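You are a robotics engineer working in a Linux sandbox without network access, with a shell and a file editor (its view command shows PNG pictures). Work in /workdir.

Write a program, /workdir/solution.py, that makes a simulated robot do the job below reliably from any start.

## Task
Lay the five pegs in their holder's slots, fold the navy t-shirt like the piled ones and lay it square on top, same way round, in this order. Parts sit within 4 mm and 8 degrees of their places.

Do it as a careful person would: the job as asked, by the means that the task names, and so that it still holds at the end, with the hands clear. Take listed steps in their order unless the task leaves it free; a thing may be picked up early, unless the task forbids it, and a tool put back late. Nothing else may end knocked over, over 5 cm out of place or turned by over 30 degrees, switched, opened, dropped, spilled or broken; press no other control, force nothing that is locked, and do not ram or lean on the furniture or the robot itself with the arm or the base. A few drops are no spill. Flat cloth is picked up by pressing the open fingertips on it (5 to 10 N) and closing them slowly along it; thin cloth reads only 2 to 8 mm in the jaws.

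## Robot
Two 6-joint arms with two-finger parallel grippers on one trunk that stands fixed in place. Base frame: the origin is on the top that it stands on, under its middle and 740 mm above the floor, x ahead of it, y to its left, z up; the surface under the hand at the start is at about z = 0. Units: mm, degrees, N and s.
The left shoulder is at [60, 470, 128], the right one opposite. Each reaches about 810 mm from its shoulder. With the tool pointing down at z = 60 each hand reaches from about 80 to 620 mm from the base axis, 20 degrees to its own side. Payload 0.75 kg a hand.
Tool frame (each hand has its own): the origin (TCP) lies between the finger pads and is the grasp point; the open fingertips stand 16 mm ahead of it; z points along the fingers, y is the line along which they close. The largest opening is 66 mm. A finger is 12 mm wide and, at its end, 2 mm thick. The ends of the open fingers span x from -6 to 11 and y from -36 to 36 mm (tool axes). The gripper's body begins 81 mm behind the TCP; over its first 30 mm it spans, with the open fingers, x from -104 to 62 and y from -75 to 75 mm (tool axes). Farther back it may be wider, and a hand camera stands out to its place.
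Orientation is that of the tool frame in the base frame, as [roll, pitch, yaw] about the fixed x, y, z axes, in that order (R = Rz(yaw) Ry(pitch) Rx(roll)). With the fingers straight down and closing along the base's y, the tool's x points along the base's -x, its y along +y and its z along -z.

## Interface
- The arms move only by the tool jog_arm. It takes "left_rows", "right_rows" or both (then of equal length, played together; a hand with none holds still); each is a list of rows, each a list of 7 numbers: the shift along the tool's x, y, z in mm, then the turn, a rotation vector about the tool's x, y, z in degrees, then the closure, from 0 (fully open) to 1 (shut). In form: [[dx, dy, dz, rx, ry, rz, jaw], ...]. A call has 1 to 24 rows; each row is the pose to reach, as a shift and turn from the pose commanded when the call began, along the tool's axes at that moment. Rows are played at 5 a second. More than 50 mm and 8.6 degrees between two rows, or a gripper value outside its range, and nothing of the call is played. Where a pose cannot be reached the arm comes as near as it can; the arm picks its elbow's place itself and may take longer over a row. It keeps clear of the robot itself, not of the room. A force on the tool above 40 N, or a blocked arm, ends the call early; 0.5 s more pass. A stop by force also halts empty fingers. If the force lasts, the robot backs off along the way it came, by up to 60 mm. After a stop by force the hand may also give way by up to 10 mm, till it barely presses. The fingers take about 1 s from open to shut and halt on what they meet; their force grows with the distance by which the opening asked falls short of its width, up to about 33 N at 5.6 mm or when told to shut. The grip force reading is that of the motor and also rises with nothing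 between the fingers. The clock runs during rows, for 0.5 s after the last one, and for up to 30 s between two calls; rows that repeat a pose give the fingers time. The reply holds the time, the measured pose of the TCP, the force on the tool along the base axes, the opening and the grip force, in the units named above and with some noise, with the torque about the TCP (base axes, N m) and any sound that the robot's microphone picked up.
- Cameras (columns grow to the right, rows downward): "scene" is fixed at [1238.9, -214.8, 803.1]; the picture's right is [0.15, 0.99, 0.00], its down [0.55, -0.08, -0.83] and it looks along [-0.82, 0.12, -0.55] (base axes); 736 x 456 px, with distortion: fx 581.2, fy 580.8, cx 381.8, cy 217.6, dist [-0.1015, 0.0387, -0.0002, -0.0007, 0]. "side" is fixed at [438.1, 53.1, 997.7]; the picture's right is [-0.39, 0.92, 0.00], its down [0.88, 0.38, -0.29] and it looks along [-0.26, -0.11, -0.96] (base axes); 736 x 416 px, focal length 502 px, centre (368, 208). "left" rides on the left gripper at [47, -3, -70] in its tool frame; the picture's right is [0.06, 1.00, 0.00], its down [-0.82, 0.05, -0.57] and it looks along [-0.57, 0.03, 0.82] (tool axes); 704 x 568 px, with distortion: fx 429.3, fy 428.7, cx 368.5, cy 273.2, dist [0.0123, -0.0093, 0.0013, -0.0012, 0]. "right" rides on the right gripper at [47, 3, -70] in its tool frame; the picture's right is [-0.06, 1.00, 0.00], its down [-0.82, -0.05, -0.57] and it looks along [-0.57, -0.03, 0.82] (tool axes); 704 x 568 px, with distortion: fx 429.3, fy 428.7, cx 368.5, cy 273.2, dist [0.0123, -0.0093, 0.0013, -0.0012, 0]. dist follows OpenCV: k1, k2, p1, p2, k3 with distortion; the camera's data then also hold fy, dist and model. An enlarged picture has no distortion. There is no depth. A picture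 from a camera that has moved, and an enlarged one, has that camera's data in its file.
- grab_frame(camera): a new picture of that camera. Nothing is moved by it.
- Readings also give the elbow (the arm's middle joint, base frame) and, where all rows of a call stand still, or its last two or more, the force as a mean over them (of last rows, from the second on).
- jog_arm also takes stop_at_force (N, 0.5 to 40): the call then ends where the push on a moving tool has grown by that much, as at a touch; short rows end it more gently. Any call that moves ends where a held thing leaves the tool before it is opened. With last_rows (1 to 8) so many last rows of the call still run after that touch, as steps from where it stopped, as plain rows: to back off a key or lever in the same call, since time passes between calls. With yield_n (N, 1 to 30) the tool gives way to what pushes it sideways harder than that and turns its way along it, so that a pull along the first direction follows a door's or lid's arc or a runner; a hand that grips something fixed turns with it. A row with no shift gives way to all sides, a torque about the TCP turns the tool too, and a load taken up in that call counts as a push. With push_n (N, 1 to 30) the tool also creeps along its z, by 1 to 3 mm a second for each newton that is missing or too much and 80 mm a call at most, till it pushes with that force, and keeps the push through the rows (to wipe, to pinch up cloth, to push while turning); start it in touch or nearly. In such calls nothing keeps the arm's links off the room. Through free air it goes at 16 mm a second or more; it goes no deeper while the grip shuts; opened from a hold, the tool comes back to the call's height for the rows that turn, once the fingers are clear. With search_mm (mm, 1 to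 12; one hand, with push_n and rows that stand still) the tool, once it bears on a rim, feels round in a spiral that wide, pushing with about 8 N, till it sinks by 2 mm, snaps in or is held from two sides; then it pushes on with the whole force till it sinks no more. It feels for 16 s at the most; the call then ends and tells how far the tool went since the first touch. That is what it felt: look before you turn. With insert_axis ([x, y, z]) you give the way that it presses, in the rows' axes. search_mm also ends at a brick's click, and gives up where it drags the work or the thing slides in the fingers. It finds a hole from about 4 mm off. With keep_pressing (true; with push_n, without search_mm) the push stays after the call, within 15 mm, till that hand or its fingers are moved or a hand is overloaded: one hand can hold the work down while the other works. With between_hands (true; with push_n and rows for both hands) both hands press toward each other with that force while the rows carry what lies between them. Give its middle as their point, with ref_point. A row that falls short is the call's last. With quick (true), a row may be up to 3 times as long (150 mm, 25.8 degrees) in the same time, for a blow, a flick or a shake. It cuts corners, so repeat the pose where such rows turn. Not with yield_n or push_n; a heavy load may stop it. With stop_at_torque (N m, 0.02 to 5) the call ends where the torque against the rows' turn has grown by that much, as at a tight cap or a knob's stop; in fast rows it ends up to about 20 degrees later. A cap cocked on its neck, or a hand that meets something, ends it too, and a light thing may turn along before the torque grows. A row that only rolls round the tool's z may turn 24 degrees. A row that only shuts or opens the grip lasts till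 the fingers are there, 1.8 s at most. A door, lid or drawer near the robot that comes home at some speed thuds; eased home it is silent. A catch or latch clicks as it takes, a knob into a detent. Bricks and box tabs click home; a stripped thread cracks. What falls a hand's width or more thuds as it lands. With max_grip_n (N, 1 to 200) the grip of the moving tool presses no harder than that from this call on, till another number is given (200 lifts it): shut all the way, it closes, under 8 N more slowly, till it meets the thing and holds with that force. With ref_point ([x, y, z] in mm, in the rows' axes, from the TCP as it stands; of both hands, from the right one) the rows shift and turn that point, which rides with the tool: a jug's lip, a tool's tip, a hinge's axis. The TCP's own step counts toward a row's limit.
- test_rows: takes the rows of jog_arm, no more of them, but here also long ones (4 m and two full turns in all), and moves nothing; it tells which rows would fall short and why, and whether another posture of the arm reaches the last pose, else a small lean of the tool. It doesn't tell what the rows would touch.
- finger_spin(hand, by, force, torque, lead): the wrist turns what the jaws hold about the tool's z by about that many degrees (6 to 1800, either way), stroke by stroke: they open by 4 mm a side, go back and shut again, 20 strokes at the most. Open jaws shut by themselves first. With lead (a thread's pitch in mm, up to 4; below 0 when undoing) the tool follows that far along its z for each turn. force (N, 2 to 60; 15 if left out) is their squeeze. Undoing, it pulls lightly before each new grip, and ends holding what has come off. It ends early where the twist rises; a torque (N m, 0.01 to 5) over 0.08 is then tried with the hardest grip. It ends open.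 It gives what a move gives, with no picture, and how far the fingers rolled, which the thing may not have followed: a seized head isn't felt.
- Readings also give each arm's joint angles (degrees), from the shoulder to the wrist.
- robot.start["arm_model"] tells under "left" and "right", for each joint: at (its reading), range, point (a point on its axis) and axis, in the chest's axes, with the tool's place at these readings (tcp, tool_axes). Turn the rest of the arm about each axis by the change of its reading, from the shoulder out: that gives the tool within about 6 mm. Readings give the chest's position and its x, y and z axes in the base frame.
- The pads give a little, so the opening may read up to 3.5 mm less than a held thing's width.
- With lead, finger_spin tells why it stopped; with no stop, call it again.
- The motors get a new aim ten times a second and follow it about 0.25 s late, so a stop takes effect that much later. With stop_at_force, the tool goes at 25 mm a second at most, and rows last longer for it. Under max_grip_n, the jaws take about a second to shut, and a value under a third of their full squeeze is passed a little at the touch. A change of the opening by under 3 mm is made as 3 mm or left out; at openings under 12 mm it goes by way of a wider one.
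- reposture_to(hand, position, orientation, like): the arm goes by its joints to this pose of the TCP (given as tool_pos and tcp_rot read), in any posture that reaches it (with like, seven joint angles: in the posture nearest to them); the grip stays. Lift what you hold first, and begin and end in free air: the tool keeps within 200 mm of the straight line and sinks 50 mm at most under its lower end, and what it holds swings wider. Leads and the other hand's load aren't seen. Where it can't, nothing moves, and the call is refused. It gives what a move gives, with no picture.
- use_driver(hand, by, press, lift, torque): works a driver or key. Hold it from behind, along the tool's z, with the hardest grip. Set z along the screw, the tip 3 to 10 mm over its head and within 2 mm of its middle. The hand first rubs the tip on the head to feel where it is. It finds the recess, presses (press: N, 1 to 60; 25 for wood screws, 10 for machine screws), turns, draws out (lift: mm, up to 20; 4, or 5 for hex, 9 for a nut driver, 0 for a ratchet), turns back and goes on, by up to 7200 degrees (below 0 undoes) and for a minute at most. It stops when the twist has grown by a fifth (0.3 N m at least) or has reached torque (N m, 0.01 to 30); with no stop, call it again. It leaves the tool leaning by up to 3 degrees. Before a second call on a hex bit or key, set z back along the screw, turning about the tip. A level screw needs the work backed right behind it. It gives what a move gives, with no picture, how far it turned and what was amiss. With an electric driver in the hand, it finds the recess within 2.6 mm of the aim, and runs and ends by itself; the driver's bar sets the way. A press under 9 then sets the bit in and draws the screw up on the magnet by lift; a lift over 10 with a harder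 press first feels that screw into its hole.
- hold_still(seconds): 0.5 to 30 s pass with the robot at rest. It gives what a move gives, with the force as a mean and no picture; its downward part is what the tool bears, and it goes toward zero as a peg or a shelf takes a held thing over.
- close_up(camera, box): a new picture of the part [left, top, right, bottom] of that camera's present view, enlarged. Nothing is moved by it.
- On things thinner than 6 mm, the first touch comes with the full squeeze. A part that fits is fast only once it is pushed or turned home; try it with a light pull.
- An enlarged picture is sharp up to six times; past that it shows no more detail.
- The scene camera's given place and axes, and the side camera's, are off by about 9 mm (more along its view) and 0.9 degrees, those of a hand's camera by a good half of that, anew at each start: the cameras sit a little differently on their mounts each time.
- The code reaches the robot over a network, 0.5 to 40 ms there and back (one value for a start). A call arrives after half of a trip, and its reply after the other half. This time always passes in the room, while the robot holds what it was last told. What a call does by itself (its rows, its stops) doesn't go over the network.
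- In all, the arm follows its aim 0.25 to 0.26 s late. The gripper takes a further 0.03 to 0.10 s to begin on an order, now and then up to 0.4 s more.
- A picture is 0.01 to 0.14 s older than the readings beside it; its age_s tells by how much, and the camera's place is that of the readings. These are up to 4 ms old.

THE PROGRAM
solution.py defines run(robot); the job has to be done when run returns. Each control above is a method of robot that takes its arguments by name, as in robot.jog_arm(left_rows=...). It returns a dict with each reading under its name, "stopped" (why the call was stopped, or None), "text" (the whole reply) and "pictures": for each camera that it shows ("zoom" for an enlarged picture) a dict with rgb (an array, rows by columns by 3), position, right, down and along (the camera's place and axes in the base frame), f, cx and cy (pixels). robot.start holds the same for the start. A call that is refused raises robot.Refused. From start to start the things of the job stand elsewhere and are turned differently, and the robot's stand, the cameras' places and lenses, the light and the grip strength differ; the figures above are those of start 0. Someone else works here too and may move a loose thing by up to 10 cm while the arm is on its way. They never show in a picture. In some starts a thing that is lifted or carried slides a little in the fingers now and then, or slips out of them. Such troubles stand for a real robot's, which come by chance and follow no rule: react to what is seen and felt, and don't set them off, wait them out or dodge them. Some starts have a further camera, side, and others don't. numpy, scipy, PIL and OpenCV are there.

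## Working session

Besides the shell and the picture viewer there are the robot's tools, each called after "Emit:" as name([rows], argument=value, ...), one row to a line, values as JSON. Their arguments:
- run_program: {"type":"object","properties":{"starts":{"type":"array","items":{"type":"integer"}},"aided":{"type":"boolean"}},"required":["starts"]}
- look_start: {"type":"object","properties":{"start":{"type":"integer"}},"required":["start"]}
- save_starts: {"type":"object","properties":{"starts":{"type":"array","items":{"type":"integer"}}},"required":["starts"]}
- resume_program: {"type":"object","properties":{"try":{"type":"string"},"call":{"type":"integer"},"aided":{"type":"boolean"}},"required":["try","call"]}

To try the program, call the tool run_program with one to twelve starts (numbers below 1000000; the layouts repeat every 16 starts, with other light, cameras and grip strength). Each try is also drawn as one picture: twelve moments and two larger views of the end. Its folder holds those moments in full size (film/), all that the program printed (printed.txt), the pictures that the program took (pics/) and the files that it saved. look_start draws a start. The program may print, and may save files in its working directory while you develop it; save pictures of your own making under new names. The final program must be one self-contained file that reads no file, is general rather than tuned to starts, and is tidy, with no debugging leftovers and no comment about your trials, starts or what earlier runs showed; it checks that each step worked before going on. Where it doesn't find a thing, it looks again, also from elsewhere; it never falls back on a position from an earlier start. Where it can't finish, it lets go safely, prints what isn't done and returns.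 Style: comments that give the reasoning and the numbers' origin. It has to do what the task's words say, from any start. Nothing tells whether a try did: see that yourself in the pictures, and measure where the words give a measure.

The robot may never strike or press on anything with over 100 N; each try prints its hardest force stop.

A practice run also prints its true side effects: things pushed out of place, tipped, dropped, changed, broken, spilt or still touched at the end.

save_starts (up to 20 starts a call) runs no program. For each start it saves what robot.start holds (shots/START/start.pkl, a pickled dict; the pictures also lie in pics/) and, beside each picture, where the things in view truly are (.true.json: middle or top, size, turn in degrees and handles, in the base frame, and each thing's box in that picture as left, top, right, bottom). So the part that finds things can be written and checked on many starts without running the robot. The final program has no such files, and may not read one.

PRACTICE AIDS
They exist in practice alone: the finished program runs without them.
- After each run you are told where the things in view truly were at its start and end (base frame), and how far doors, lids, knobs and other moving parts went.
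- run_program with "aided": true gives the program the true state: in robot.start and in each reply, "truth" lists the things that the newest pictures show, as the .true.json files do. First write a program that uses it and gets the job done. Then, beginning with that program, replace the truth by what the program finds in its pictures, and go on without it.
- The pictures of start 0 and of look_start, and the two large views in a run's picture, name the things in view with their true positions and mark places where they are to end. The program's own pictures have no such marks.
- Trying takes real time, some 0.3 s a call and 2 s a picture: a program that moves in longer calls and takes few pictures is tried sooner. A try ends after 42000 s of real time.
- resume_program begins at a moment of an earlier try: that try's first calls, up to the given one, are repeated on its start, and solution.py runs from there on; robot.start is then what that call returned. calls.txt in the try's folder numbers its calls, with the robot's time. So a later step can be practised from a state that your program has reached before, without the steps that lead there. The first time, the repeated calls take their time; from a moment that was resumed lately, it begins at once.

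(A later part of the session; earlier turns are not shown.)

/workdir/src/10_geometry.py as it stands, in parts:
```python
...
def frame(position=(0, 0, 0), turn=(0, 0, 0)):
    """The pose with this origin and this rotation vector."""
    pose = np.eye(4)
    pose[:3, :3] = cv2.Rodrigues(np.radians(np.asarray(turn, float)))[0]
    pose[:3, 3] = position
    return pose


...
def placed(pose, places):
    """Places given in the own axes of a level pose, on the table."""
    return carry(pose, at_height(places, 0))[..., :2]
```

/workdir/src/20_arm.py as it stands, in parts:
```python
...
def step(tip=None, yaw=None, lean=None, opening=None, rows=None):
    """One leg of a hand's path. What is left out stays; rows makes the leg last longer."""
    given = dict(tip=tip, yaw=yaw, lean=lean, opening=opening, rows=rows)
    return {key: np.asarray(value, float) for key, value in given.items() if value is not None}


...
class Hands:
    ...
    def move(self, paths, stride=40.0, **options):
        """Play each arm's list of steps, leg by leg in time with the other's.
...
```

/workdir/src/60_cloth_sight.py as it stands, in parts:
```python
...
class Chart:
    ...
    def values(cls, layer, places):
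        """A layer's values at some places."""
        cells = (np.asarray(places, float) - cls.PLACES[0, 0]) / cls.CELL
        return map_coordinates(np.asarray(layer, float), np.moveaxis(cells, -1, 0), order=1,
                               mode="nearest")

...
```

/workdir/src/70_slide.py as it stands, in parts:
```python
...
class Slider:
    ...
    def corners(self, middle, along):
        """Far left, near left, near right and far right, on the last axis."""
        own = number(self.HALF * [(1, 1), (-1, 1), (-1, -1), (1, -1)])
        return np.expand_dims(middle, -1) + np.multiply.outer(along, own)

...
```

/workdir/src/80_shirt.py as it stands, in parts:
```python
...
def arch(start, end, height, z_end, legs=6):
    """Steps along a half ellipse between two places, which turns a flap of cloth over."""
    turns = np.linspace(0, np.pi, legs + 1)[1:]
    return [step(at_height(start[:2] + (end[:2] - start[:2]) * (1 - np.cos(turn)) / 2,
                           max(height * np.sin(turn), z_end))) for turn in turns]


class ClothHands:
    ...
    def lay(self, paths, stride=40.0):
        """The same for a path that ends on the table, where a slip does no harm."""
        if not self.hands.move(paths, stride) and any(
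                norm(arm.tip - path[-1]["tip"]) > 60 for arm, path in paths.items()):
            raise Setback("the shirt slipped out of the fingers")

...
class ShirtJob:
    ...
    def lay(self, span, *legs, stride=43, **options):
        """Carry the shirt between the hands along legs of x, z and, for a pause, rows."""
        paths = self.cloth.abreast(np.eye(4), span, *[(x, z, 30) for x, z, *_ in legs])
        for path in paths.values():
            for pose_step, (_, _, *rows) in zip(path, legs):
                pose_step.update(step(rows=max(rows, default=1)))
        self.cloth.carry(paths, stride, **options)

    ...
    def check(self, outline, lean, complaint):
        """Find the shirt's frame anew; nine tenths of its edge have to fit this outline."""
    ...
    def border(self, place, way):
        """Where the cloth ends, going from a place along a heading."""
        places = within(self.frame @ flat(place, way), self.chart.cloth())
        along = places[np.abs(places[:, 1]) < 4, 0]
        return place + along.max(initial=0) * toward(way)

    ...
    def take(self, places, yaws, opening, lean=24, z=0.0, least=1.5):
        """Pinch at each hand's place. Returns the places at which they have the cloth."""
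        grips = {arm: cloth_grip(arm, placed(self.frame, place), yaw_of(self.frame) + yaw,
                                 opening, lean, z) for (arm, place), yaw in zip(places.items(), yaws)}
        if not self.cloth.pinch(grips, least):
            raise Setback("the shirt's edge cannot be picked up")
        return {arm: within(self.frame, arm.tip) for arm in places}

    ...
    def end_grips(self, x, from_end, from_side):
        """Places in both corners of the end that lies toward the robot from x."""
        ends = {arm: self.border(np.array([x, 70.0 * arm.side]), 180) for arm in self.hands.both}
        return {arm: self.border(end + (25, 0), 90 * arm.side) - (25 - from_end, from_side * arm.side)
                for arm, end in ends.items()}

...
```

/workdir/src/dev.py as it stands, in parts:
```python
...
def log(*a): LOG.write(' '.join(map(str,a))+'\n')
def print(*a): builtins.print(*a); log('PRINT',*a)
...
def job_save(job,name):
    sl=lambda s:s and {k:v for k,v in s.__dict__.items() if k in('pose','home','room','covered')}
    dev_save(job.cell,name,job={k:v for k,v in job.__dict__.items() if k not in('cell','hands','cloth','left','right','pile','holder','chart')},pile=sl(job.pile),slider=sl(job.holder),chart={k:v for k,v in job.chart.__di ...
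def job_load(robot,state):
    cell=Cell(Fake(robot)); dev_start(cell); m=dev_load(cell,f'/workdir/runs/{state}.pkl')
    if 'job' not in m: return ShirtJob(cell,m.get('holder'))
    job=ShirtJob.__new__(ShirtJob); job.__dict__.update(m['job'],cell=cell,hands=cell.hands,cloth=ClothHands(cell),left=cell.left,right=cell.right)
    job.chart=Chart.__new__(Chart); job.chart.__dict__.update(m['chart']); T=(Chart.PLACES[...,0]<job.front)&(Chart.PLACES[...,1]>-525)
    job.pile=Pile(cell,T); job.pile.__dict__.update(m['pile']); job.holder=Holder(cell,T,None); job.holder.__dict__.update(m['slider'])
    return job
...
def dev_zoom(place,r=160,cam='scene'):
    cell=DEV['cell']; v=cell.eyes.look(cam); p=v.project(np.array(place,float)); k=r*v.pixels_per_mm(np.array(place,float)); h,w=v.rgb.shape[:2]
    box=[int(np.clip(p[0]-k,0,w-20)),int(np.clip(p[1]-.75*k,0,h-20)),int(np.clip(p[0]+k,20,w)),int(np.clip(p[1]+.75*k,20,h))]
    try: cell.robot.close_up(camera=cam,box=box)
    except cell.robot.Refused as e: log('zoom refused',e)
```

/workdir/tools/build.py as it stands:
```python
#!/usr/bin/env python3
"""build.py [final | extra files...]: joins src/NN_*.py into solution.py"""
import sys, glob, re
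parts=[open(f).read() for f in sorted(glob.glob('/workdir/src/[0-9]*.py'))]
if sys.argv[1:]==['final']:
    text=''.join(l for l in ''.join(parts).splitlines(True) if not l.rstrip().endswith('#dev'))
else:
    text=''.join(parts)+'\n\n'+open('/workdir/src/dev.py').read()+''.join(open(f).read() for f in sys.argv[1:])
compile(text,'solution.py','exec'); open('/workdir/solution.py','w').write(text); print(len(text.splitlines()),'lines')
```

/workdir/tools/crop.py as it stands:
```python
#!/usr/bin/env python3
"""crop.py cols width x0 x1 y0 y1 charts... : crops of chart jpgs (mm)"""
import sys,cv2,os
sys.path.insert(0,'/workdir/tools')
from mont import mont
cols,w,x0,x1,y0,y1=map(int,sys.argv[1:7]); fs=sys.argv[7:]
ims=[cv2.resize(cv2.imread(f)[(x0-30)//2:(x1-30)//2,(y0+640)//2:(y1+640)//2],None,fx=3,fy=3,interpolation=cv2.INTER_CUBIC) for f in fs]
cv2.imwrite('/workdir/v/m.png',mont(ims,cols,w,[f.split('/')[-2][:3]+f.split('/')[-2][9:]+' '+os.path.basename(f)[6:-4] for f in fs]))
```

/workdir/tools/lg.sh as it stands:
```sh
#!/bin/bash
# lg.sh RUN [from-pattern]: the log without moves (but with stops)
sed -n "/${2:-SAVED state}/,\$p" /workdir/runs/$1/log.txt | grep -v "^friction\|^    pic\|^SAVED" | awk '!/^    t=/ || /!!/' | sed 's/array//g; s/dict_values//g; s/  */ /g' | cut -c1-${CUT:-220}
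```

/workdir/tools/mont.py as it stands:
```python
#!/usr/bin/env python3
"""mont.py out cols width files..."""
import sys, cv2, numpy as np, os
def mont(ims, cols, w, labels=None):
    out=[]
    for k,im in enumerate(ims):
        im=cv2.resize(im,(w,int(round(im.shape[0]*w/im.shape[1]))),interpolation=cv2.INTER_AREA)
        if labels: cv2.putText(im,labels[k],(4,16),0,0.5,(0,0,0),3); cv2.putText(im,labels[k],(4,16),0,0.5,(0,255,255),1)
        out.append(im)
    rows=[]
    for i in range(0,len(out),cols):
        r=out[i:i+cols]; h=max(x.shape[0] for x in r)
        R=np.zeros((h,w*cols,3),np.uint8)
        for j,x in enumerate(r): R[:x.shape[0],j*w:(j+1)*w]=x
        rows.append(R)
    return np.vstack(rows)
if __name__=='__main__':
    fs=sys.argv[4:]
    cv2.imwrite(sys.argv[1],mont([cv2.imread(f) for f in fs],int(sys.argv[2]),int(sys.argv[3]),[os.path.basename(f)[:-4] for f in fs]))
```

View /workdir/v/m.png

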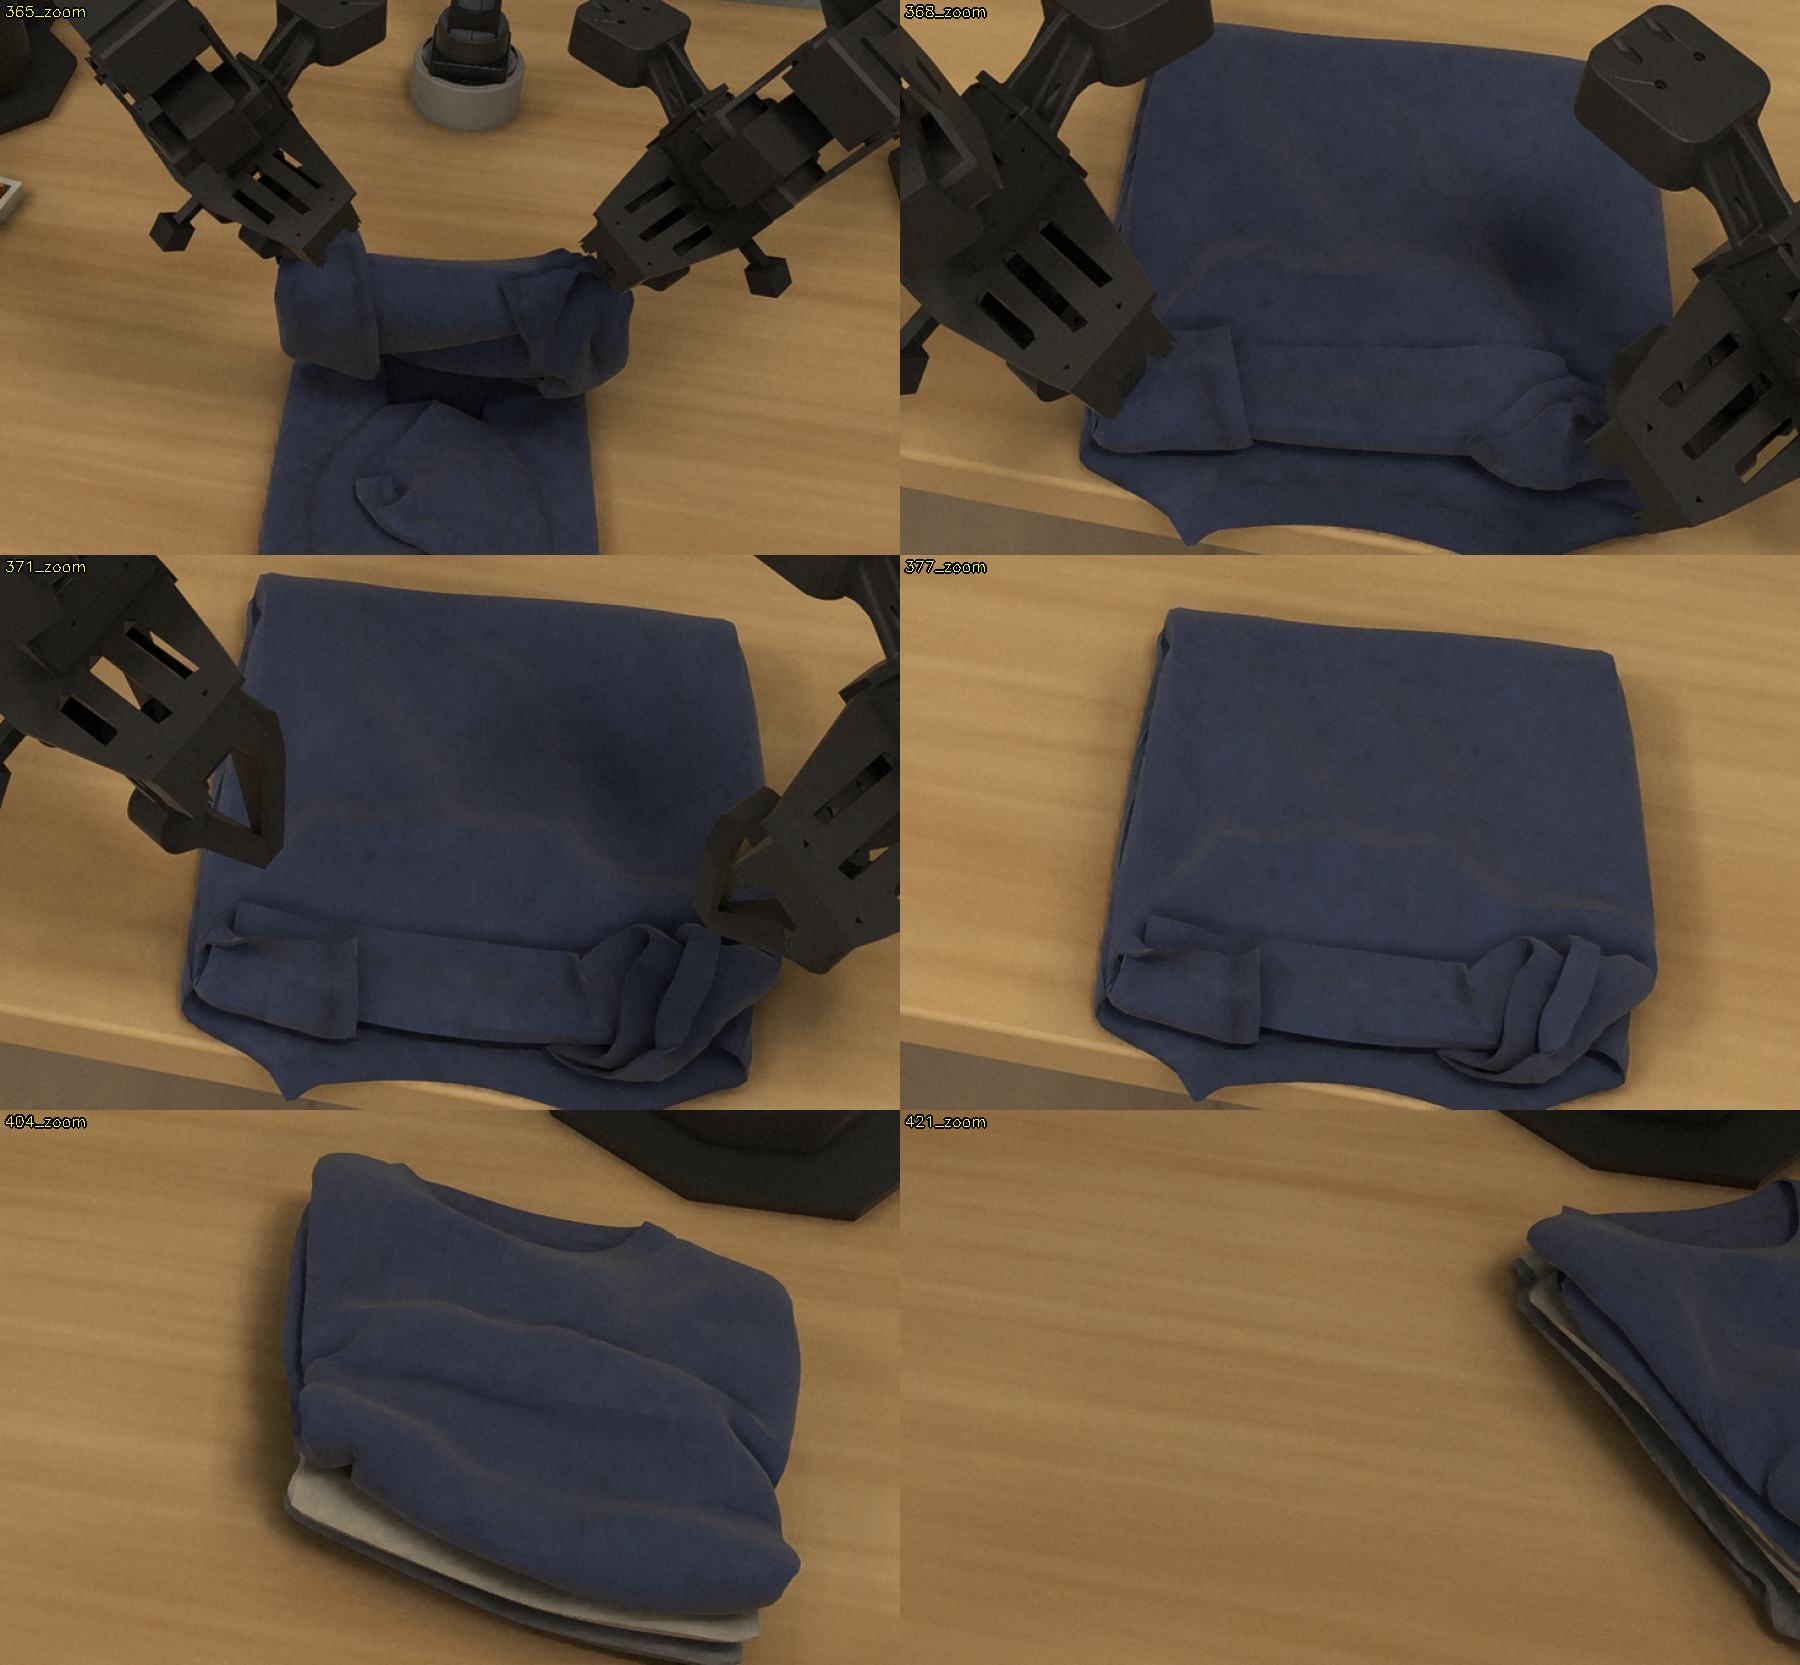

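View /workdir/runs/051_start11/film.png

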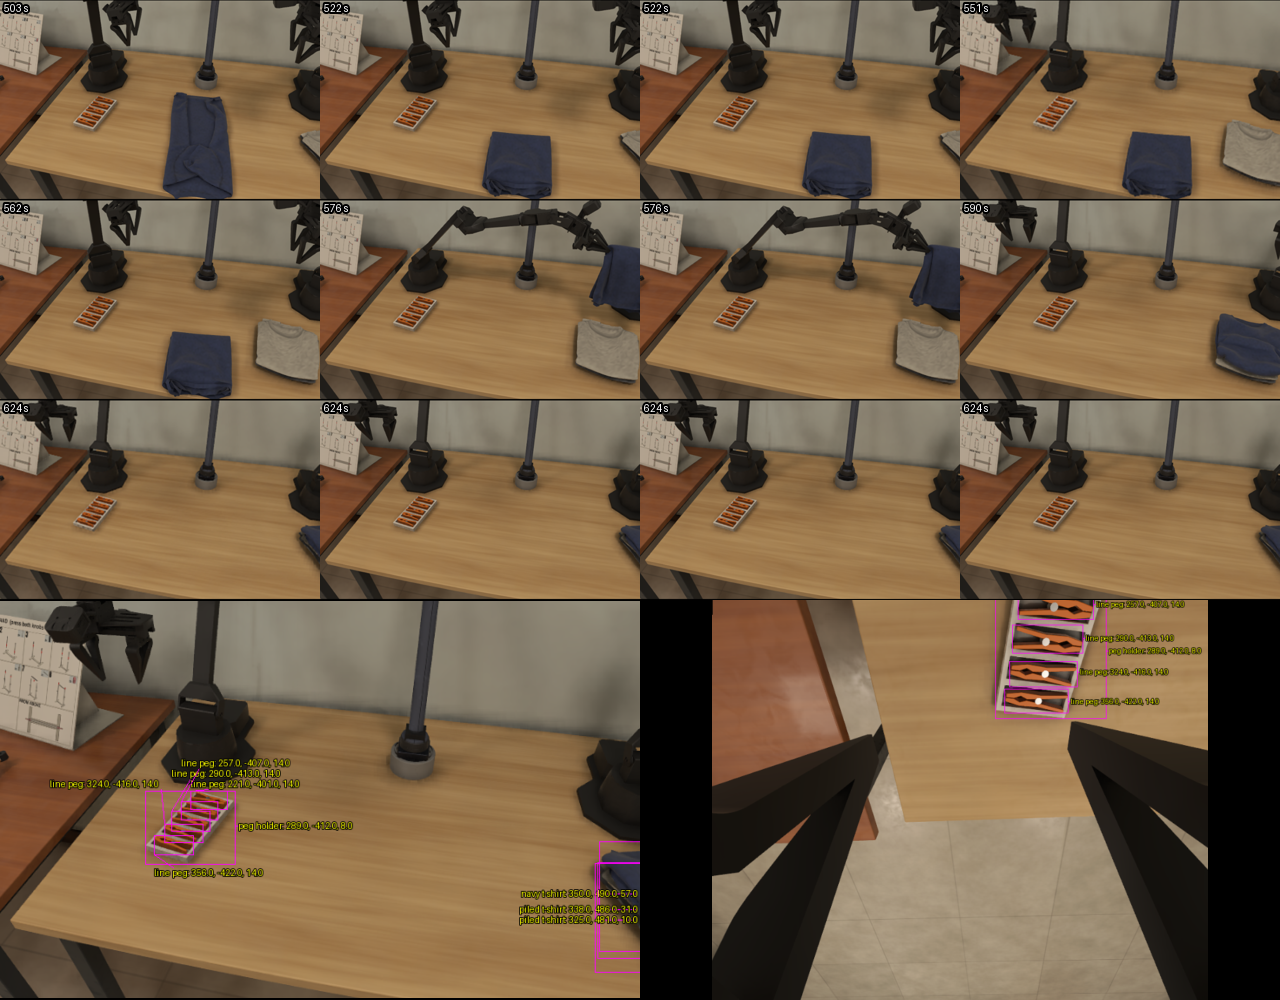

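```bash
cd /workdir && P=runs/051_start11/pics; python3 tools/mont.py v/m.png 2 900 $P/386_left.png $P/402_left.png $P/419_left.png $P/397_scene.png; grep -A14 "pinch" runs/051_start11/log.txt | cut -c1-150 | head -20
```

```text
  pinch [('left', 6.8, array([356.5,  90.4,   7.5]), array([ 3.6, -3.1]), 20), ('right', 7.5, array([373.5, -75.3,   9.6]), array([4.8, 7.4]), 20)]
  held dict_values([array([-219.3,   87.2]), array([-210. ,  -79.1])]) 239.1115564958048 172.55409591808126
    t=575.1 w=587 #345 n=24 l tip=[244.5 417.9 311.7] miss=[ 0.3 -0.9  1.6] F=[ 1.2 -2.2  1.5] w=6.6
    t=575.1 w=587 #345 n=24 r tip=[196.7 255.3 298.8] miss=[ -6.3   4.  -11.4] F=[-1.  -1.8 -0.4] w=7.2
    t=576.3 w=616 #346 n=3 l tip=[244.2 418.1 310.7] miss=[ 0.1 -0.7  0.6] F=[-1.4 -1.9 -1.4] w=6.5
    t=576.3 w=616 #346 n=3 r tip=[197.7 255.2 299.6] miss=[ -5.3   3.9 -10.5] F=[ 0.3 -1.7 -2.3] w=7.2
    pic 347 scene
    t=579.7 w=721 #348 n=14 l tip=[455.4 365.   55. ] miss=[-1.6 -1.5 -1. ] F=[-5.3  1.   2.8] w=6.6
    t=579.7 w=721 #348 n=14 r tip=[409.2 205.   58.5] miss=[-6.5  6.1  2.5] F=[-5.6 -8.4  1.2] w=7.2
    t=581.6 w=776 #349 n=6 l tip=[456.  365.3 122.3] miss=[-1.  -1.2 -3.7] F=[-0.6  0.3 -2.4] w=44.4
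    t=581.6 w=776 #349 n=6 r tip=[414.5 201.  115. ] miss=[ -1.3   2.  -11. ] F=[ 3.2  5.  -1.6] w=43.9
    t=586.4 w=789 #350 n=21 r tip=[ 270.6 -496.8  300.6] miss=[0.6 3.2 0.6] F=[ 1.1  1.  -2.2] w=66.0
    t=589.8 w=792 #351 n=14 l tip=[228.5 373.5 292.7] miss=[ 0.7  0.7 -1. ] F=[-0.3  0.1 -1.6] w=65.7
    pic 352 left
  pile [370.7 293.7] -15.6 [ 2.9  7.5 15.6]
```

View /workdir/v/m.png

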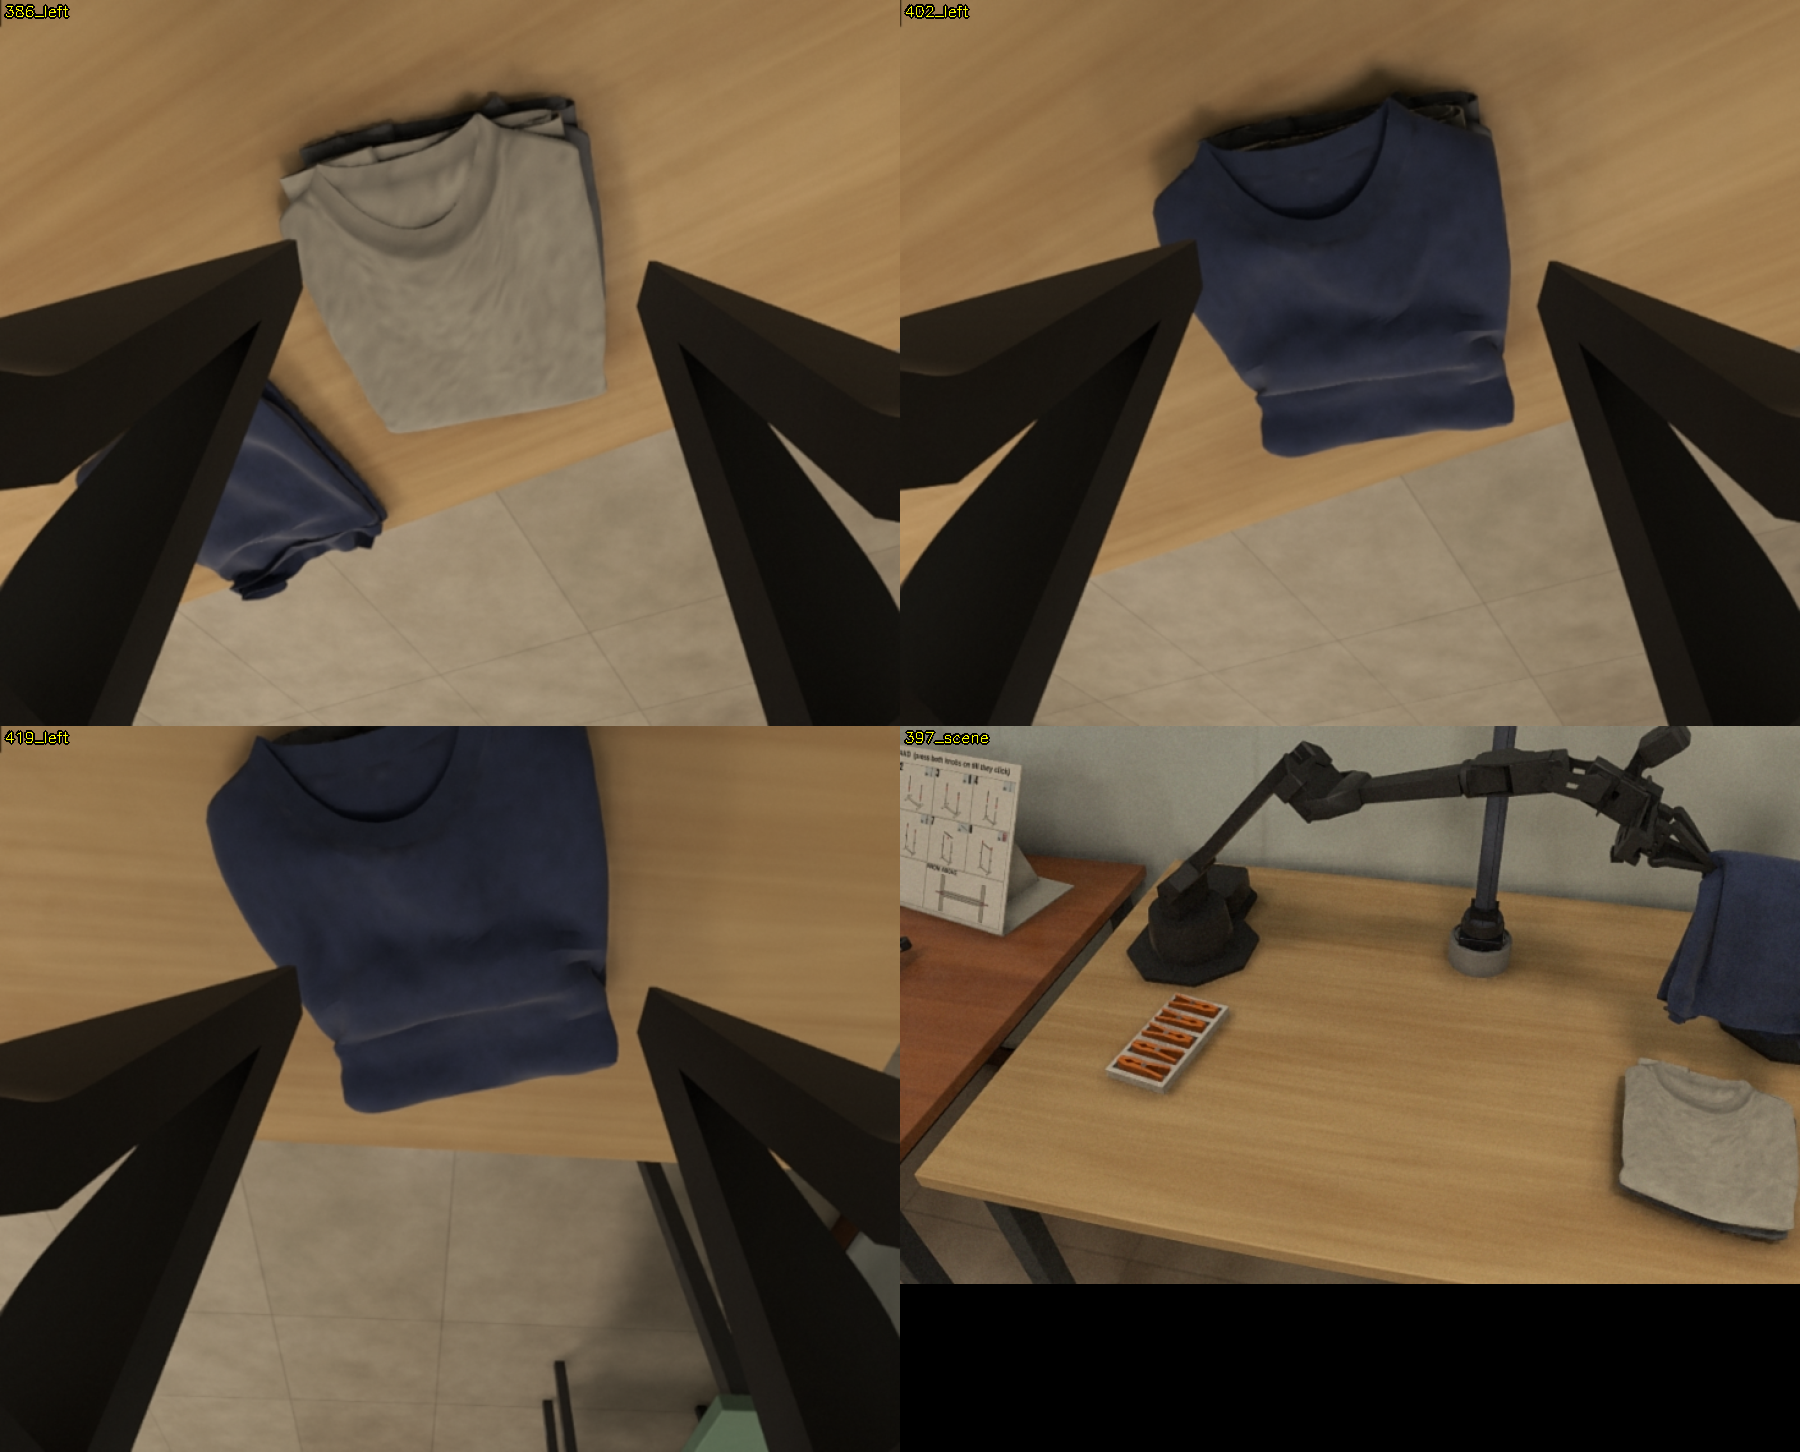

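```bash
cd /workdir
grep SAVED runs/051_start11/log.txt; cat > exp/r.py <<'E'
def half_variant(job, from_end, from_side, yaw, opening, lean, short, tension, end_lean, z_end, sweep, height=185):
    c=job.cloth; H=job.hands
    neck=job.neck(); corners=job.end_grips(-400,0,0)
    held=job.take({a:p+(from_end,-a.side*from_side) for a,p in corners.items()},(-yaw,yaw),opening,lean=lean)
    log('corners',corners.values(),'held',held.values(),neck)
    mid=np.mean(list(held.values()),axis=0); paths={}
    for a,(x,y) in held.items():
        p=arch(a.tip,placed(job.frame,(neck-short,y-mid[1]+tension*a.side)),height,z_end,8)
        for i,s in enumerate(p):
            s['tip'][:2]+=(1-(1-np.cos(np.pi*(i+1)/8))/2)*tension*a.side*job.frame[:2,1]
            if end_lean: s['lean']=a.aim['lean']+(np.array(end_lean)*(1,a.side)-a.aim['lean'])*(i+1)/8
        paths[a]=p
    c.lay({a:p[:6] for a,p in paths.items()},stride=35); dev_zoom((450,0,120),200)
    c.lay({a:p[6:] for a,p in paths.items()},stride=35); dev_zoom((500,0,20))
    H.move({a:[step(opening=30,rows=3)] for a in H.both}); dev_zoom((500,0,20))
    H.move({a:[step(a.aim['tip']+sweep*job.frame[:3,0],rows=3),step(a.aim['tip']+sweep*job.frame[:3,0]+(0,0,70))] for a in H.both})
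    job.check(job.packet,11,'not square'); dev_zoom((480,0,20)); log('length',job.neck()-job.border(np.array([-150.,0]),180)[0])
def run(robot):
    try:
        job=job_load(robot,'049_start11/sides')
        half_variant(job,10,4,90,40,28,48,10,(-20,-42),32,25,215); job_save(job,'half')
    except Setback as e: print(e); job_save(job,'bad')
E
python3 tools/build.py exp/r.py
cat > tools/z.sh <<'E'
#!/bin/bash
# z.sh [cols] [width]: newest run's log and zoom pictures
cd /workdir; R=$(ls -d runs/*/ | sort | tail -1); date; tools/lg.sh $(basename $R) .; python3 tools/mont.py v/m.png ${1:-2} ${2:-750} $(ls $R/pics/*zoom*.png)
E
chmod +x tools/z.sh
```

```text
SAVED fetch after call 340
SAVED stack after call 352
2274 lines
```

Emit:
resume_program(try="049_start11", call=311, aided=true)

```text
start 11: the program ran to its end; ended at 524 s after 20 calls; force stops 0; side effects: none; picture: runs/052_start11/film.png
truly, at the start (base frame, mm): peg holder middle [288.0, -412.0, 8.0], turned -102.0 degrees; line peg middle [442.0, -335.0, 8.0], turned 163.0 degrees; line peg middle [452.0, -61.0, 8.0], turned 118.0 degrees; line peg middle [371.0, -181.0, 8.0], turned 142.0 degrees; line peg middle [470.0, -215.0, 8.0], turned 125.0 degrees; line peg middle [242.0, -109.0, 8.0], turned -26.0 degrees; navy t-shirt middle [326.0, 178.0, 26.0], its own corners (two of the hem, then the upper outer ends) [[375.0, 211.0, 6.0], [359.0, 160.0, 2.0], [310.0, 209.0, 1.0], [356.0, 35.0, 7.0]], the middle of its top edge [294.0, 132.0, 2.0], 20% lying open
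truly, at the end (base frame, mm): peg holder middle [289.0, -412.0, 8.0], turned -99.0 degrees; line peg middle [356.0, -422.0, 14.0], turned -100.0 degrees; line peg middle [221.0, -401.0, 14.0], turned 81.0 degrees; line peg middle [324.0, -416.0, 14.0], turned -99.0 degrees; line peg middle [290.0, -413.0, 14.0], turned 80.0 degrees; line peg middle [257.0, -407.0, 14.0], turned 80.0 degrees; navy t-shirt middle [449.0, 12.0, 12.0], its own corners (two of the hem, then the upper outer ends) [[585.0, -49.0, 2.0], [554.0, 95.0, 7.0], [466.0, -25.0, 22.0], [456.0, 23.0, 17.0]], the middle of its top edge [565.0, 15.0, 2.0], 28% lying open; piled t-shirt middle [343.0, 490.0, 31.0], turned 114.0 degrees; piled t-shirt middle [331.0, 491.0, 10.0], turned 111.0 degrees
```

```bash
cd /workdir && tools/z.sh
```

```text
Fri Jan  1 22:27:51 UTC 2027
 pinch [('left', 7.2, ([120.7, 60.7, 6. ]), ([ 4.4, -6.3]), 28), ('right', 3.4, ([ 125.1, -114.4, 3.8]), ([3.1, 5.1]), 28)]
corners ([([-468.5, 92.8]), ([-478.5, -101.5])]) held ([([-454.6, 82.2]), ([-464.9, -92.7])]) 1.8427899442909847
CHECK [585.3 13.7] 2.9 [ 2. 4.2 7.4 19.2] TRUE [[585, -49, 2], [554, 95, 7], [466, -25, 22], [456, 23, 17]] [565, 15, 2] 0.28 top 47.0
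length 252.95338875880287
```

View /workdir/v/m.png

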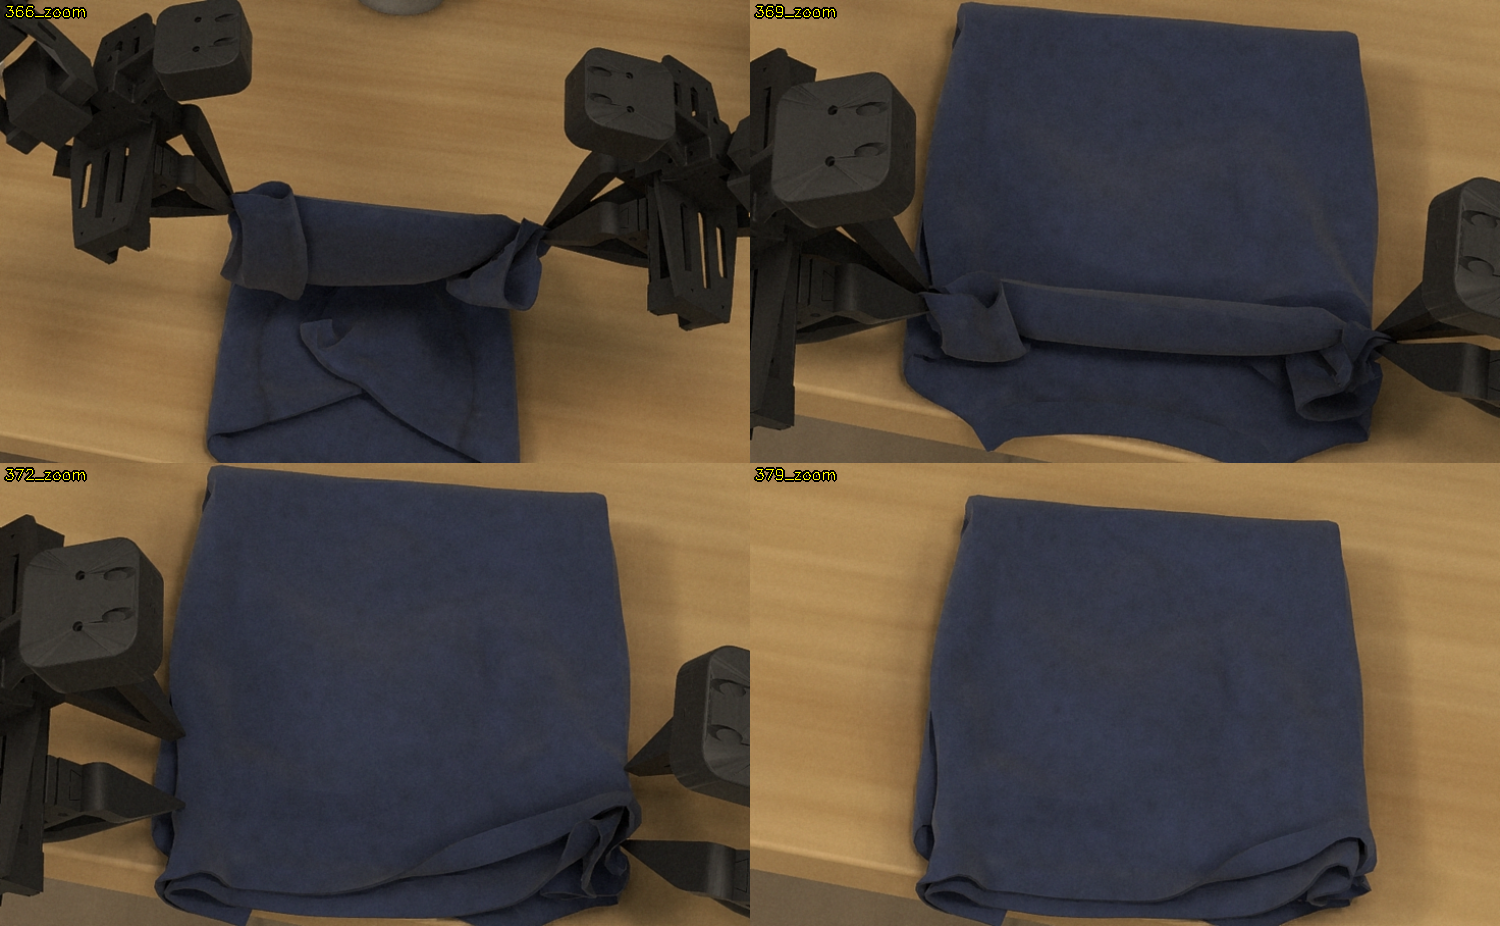

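```bash
cd /workdir && python3 tools/crop.py 3 600 290 630 -160 180 runs/049_start11/chart_321_05.jpg runs/050_start11/chart_*.jpg runs/052_start11/chart_*.jpg; grep "t=" runs/052_start11/log.txt | cut -c1-130 | tail -12
```

```text
    t=510.9 w=106 #315 n=2 l tip=[120.7  60.7   6. ] miss=[-0.2  0.   0.4] F=[-0.7  1.3  3.5] w=7.2
    t=510.9 w=106 #315 n=2 r tip=[ 125.1 -114.4    3.8] miss=[ 0.6  1.5 -0.2] F=[ 0.3 -1.2  0.7] w=3.4
    t=515.1 w=200 #316 n=18 l tip=[465.2 106.4 151.2] miss=[-1.7  1.9 -0.9] F=[-6.5  2.  -2. ] w=4.4
    t=515.1 w=200 #316 n=18 r tip=[481.5 -89.5 152.4] miss=[-0.3  0.3  0.4] F=[-6.6 -2.1 -1.2] w=3.3
    t=516.8 w=238 #319 n=5 l tip=[524.7 112.   31.9] miss=[-1.7  1.7 -0.1] F=[-7.7  2.9 -0.1] w=4.4
    t=516.8 w=238 #319 n=5 r tip=[541.8 -83.   29. ] miss=[-1.   0.9 -3. ] F=[-8.8 -3.6  0.4] w=3.3
    t=518.2 w=268 #322 n=3 l tip=[525.1 111.8  31.3] miss=[-1.3  1.4 -0.7] F=[-2.5  1.9  0.2] w=29.7
    t=518.2 w=268 #322 n=3 r tip=[542.4 -83.3  27.5] miss=[-0.5  0.6 -4.5] F=[ 0.2 -0.9 -0.3] w=29.9
    t=519.9 w=302 #325 n=5 l tip=[547.4 113.8  93. ] miss=[-3.9  1.4 -9. ] F=[ 9.2 -4.1 -0.4] w=29.7
    t=519.9 w=302 #325 n=5 r tip=[565.  -79.6  93.1] miss=[-2.7  2.2 -8.9] F=[10.1  3.8 -0.5] w=29.9
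    t=523.0 w=311 #326 n=13 l tip=[338.6 223.4 354.9] miss=[ 3.6 -1.6 -5.1] F=[ 0.9  1.2 -1.9] w=65.8
    t=523.0 w=311 #326 n=13 r tip=[ 337.2 -223.3  356.5] miss=[ 2.2  1.7 -3.5] F=[ 2.1 -0.1  0.8] w=66.0
```

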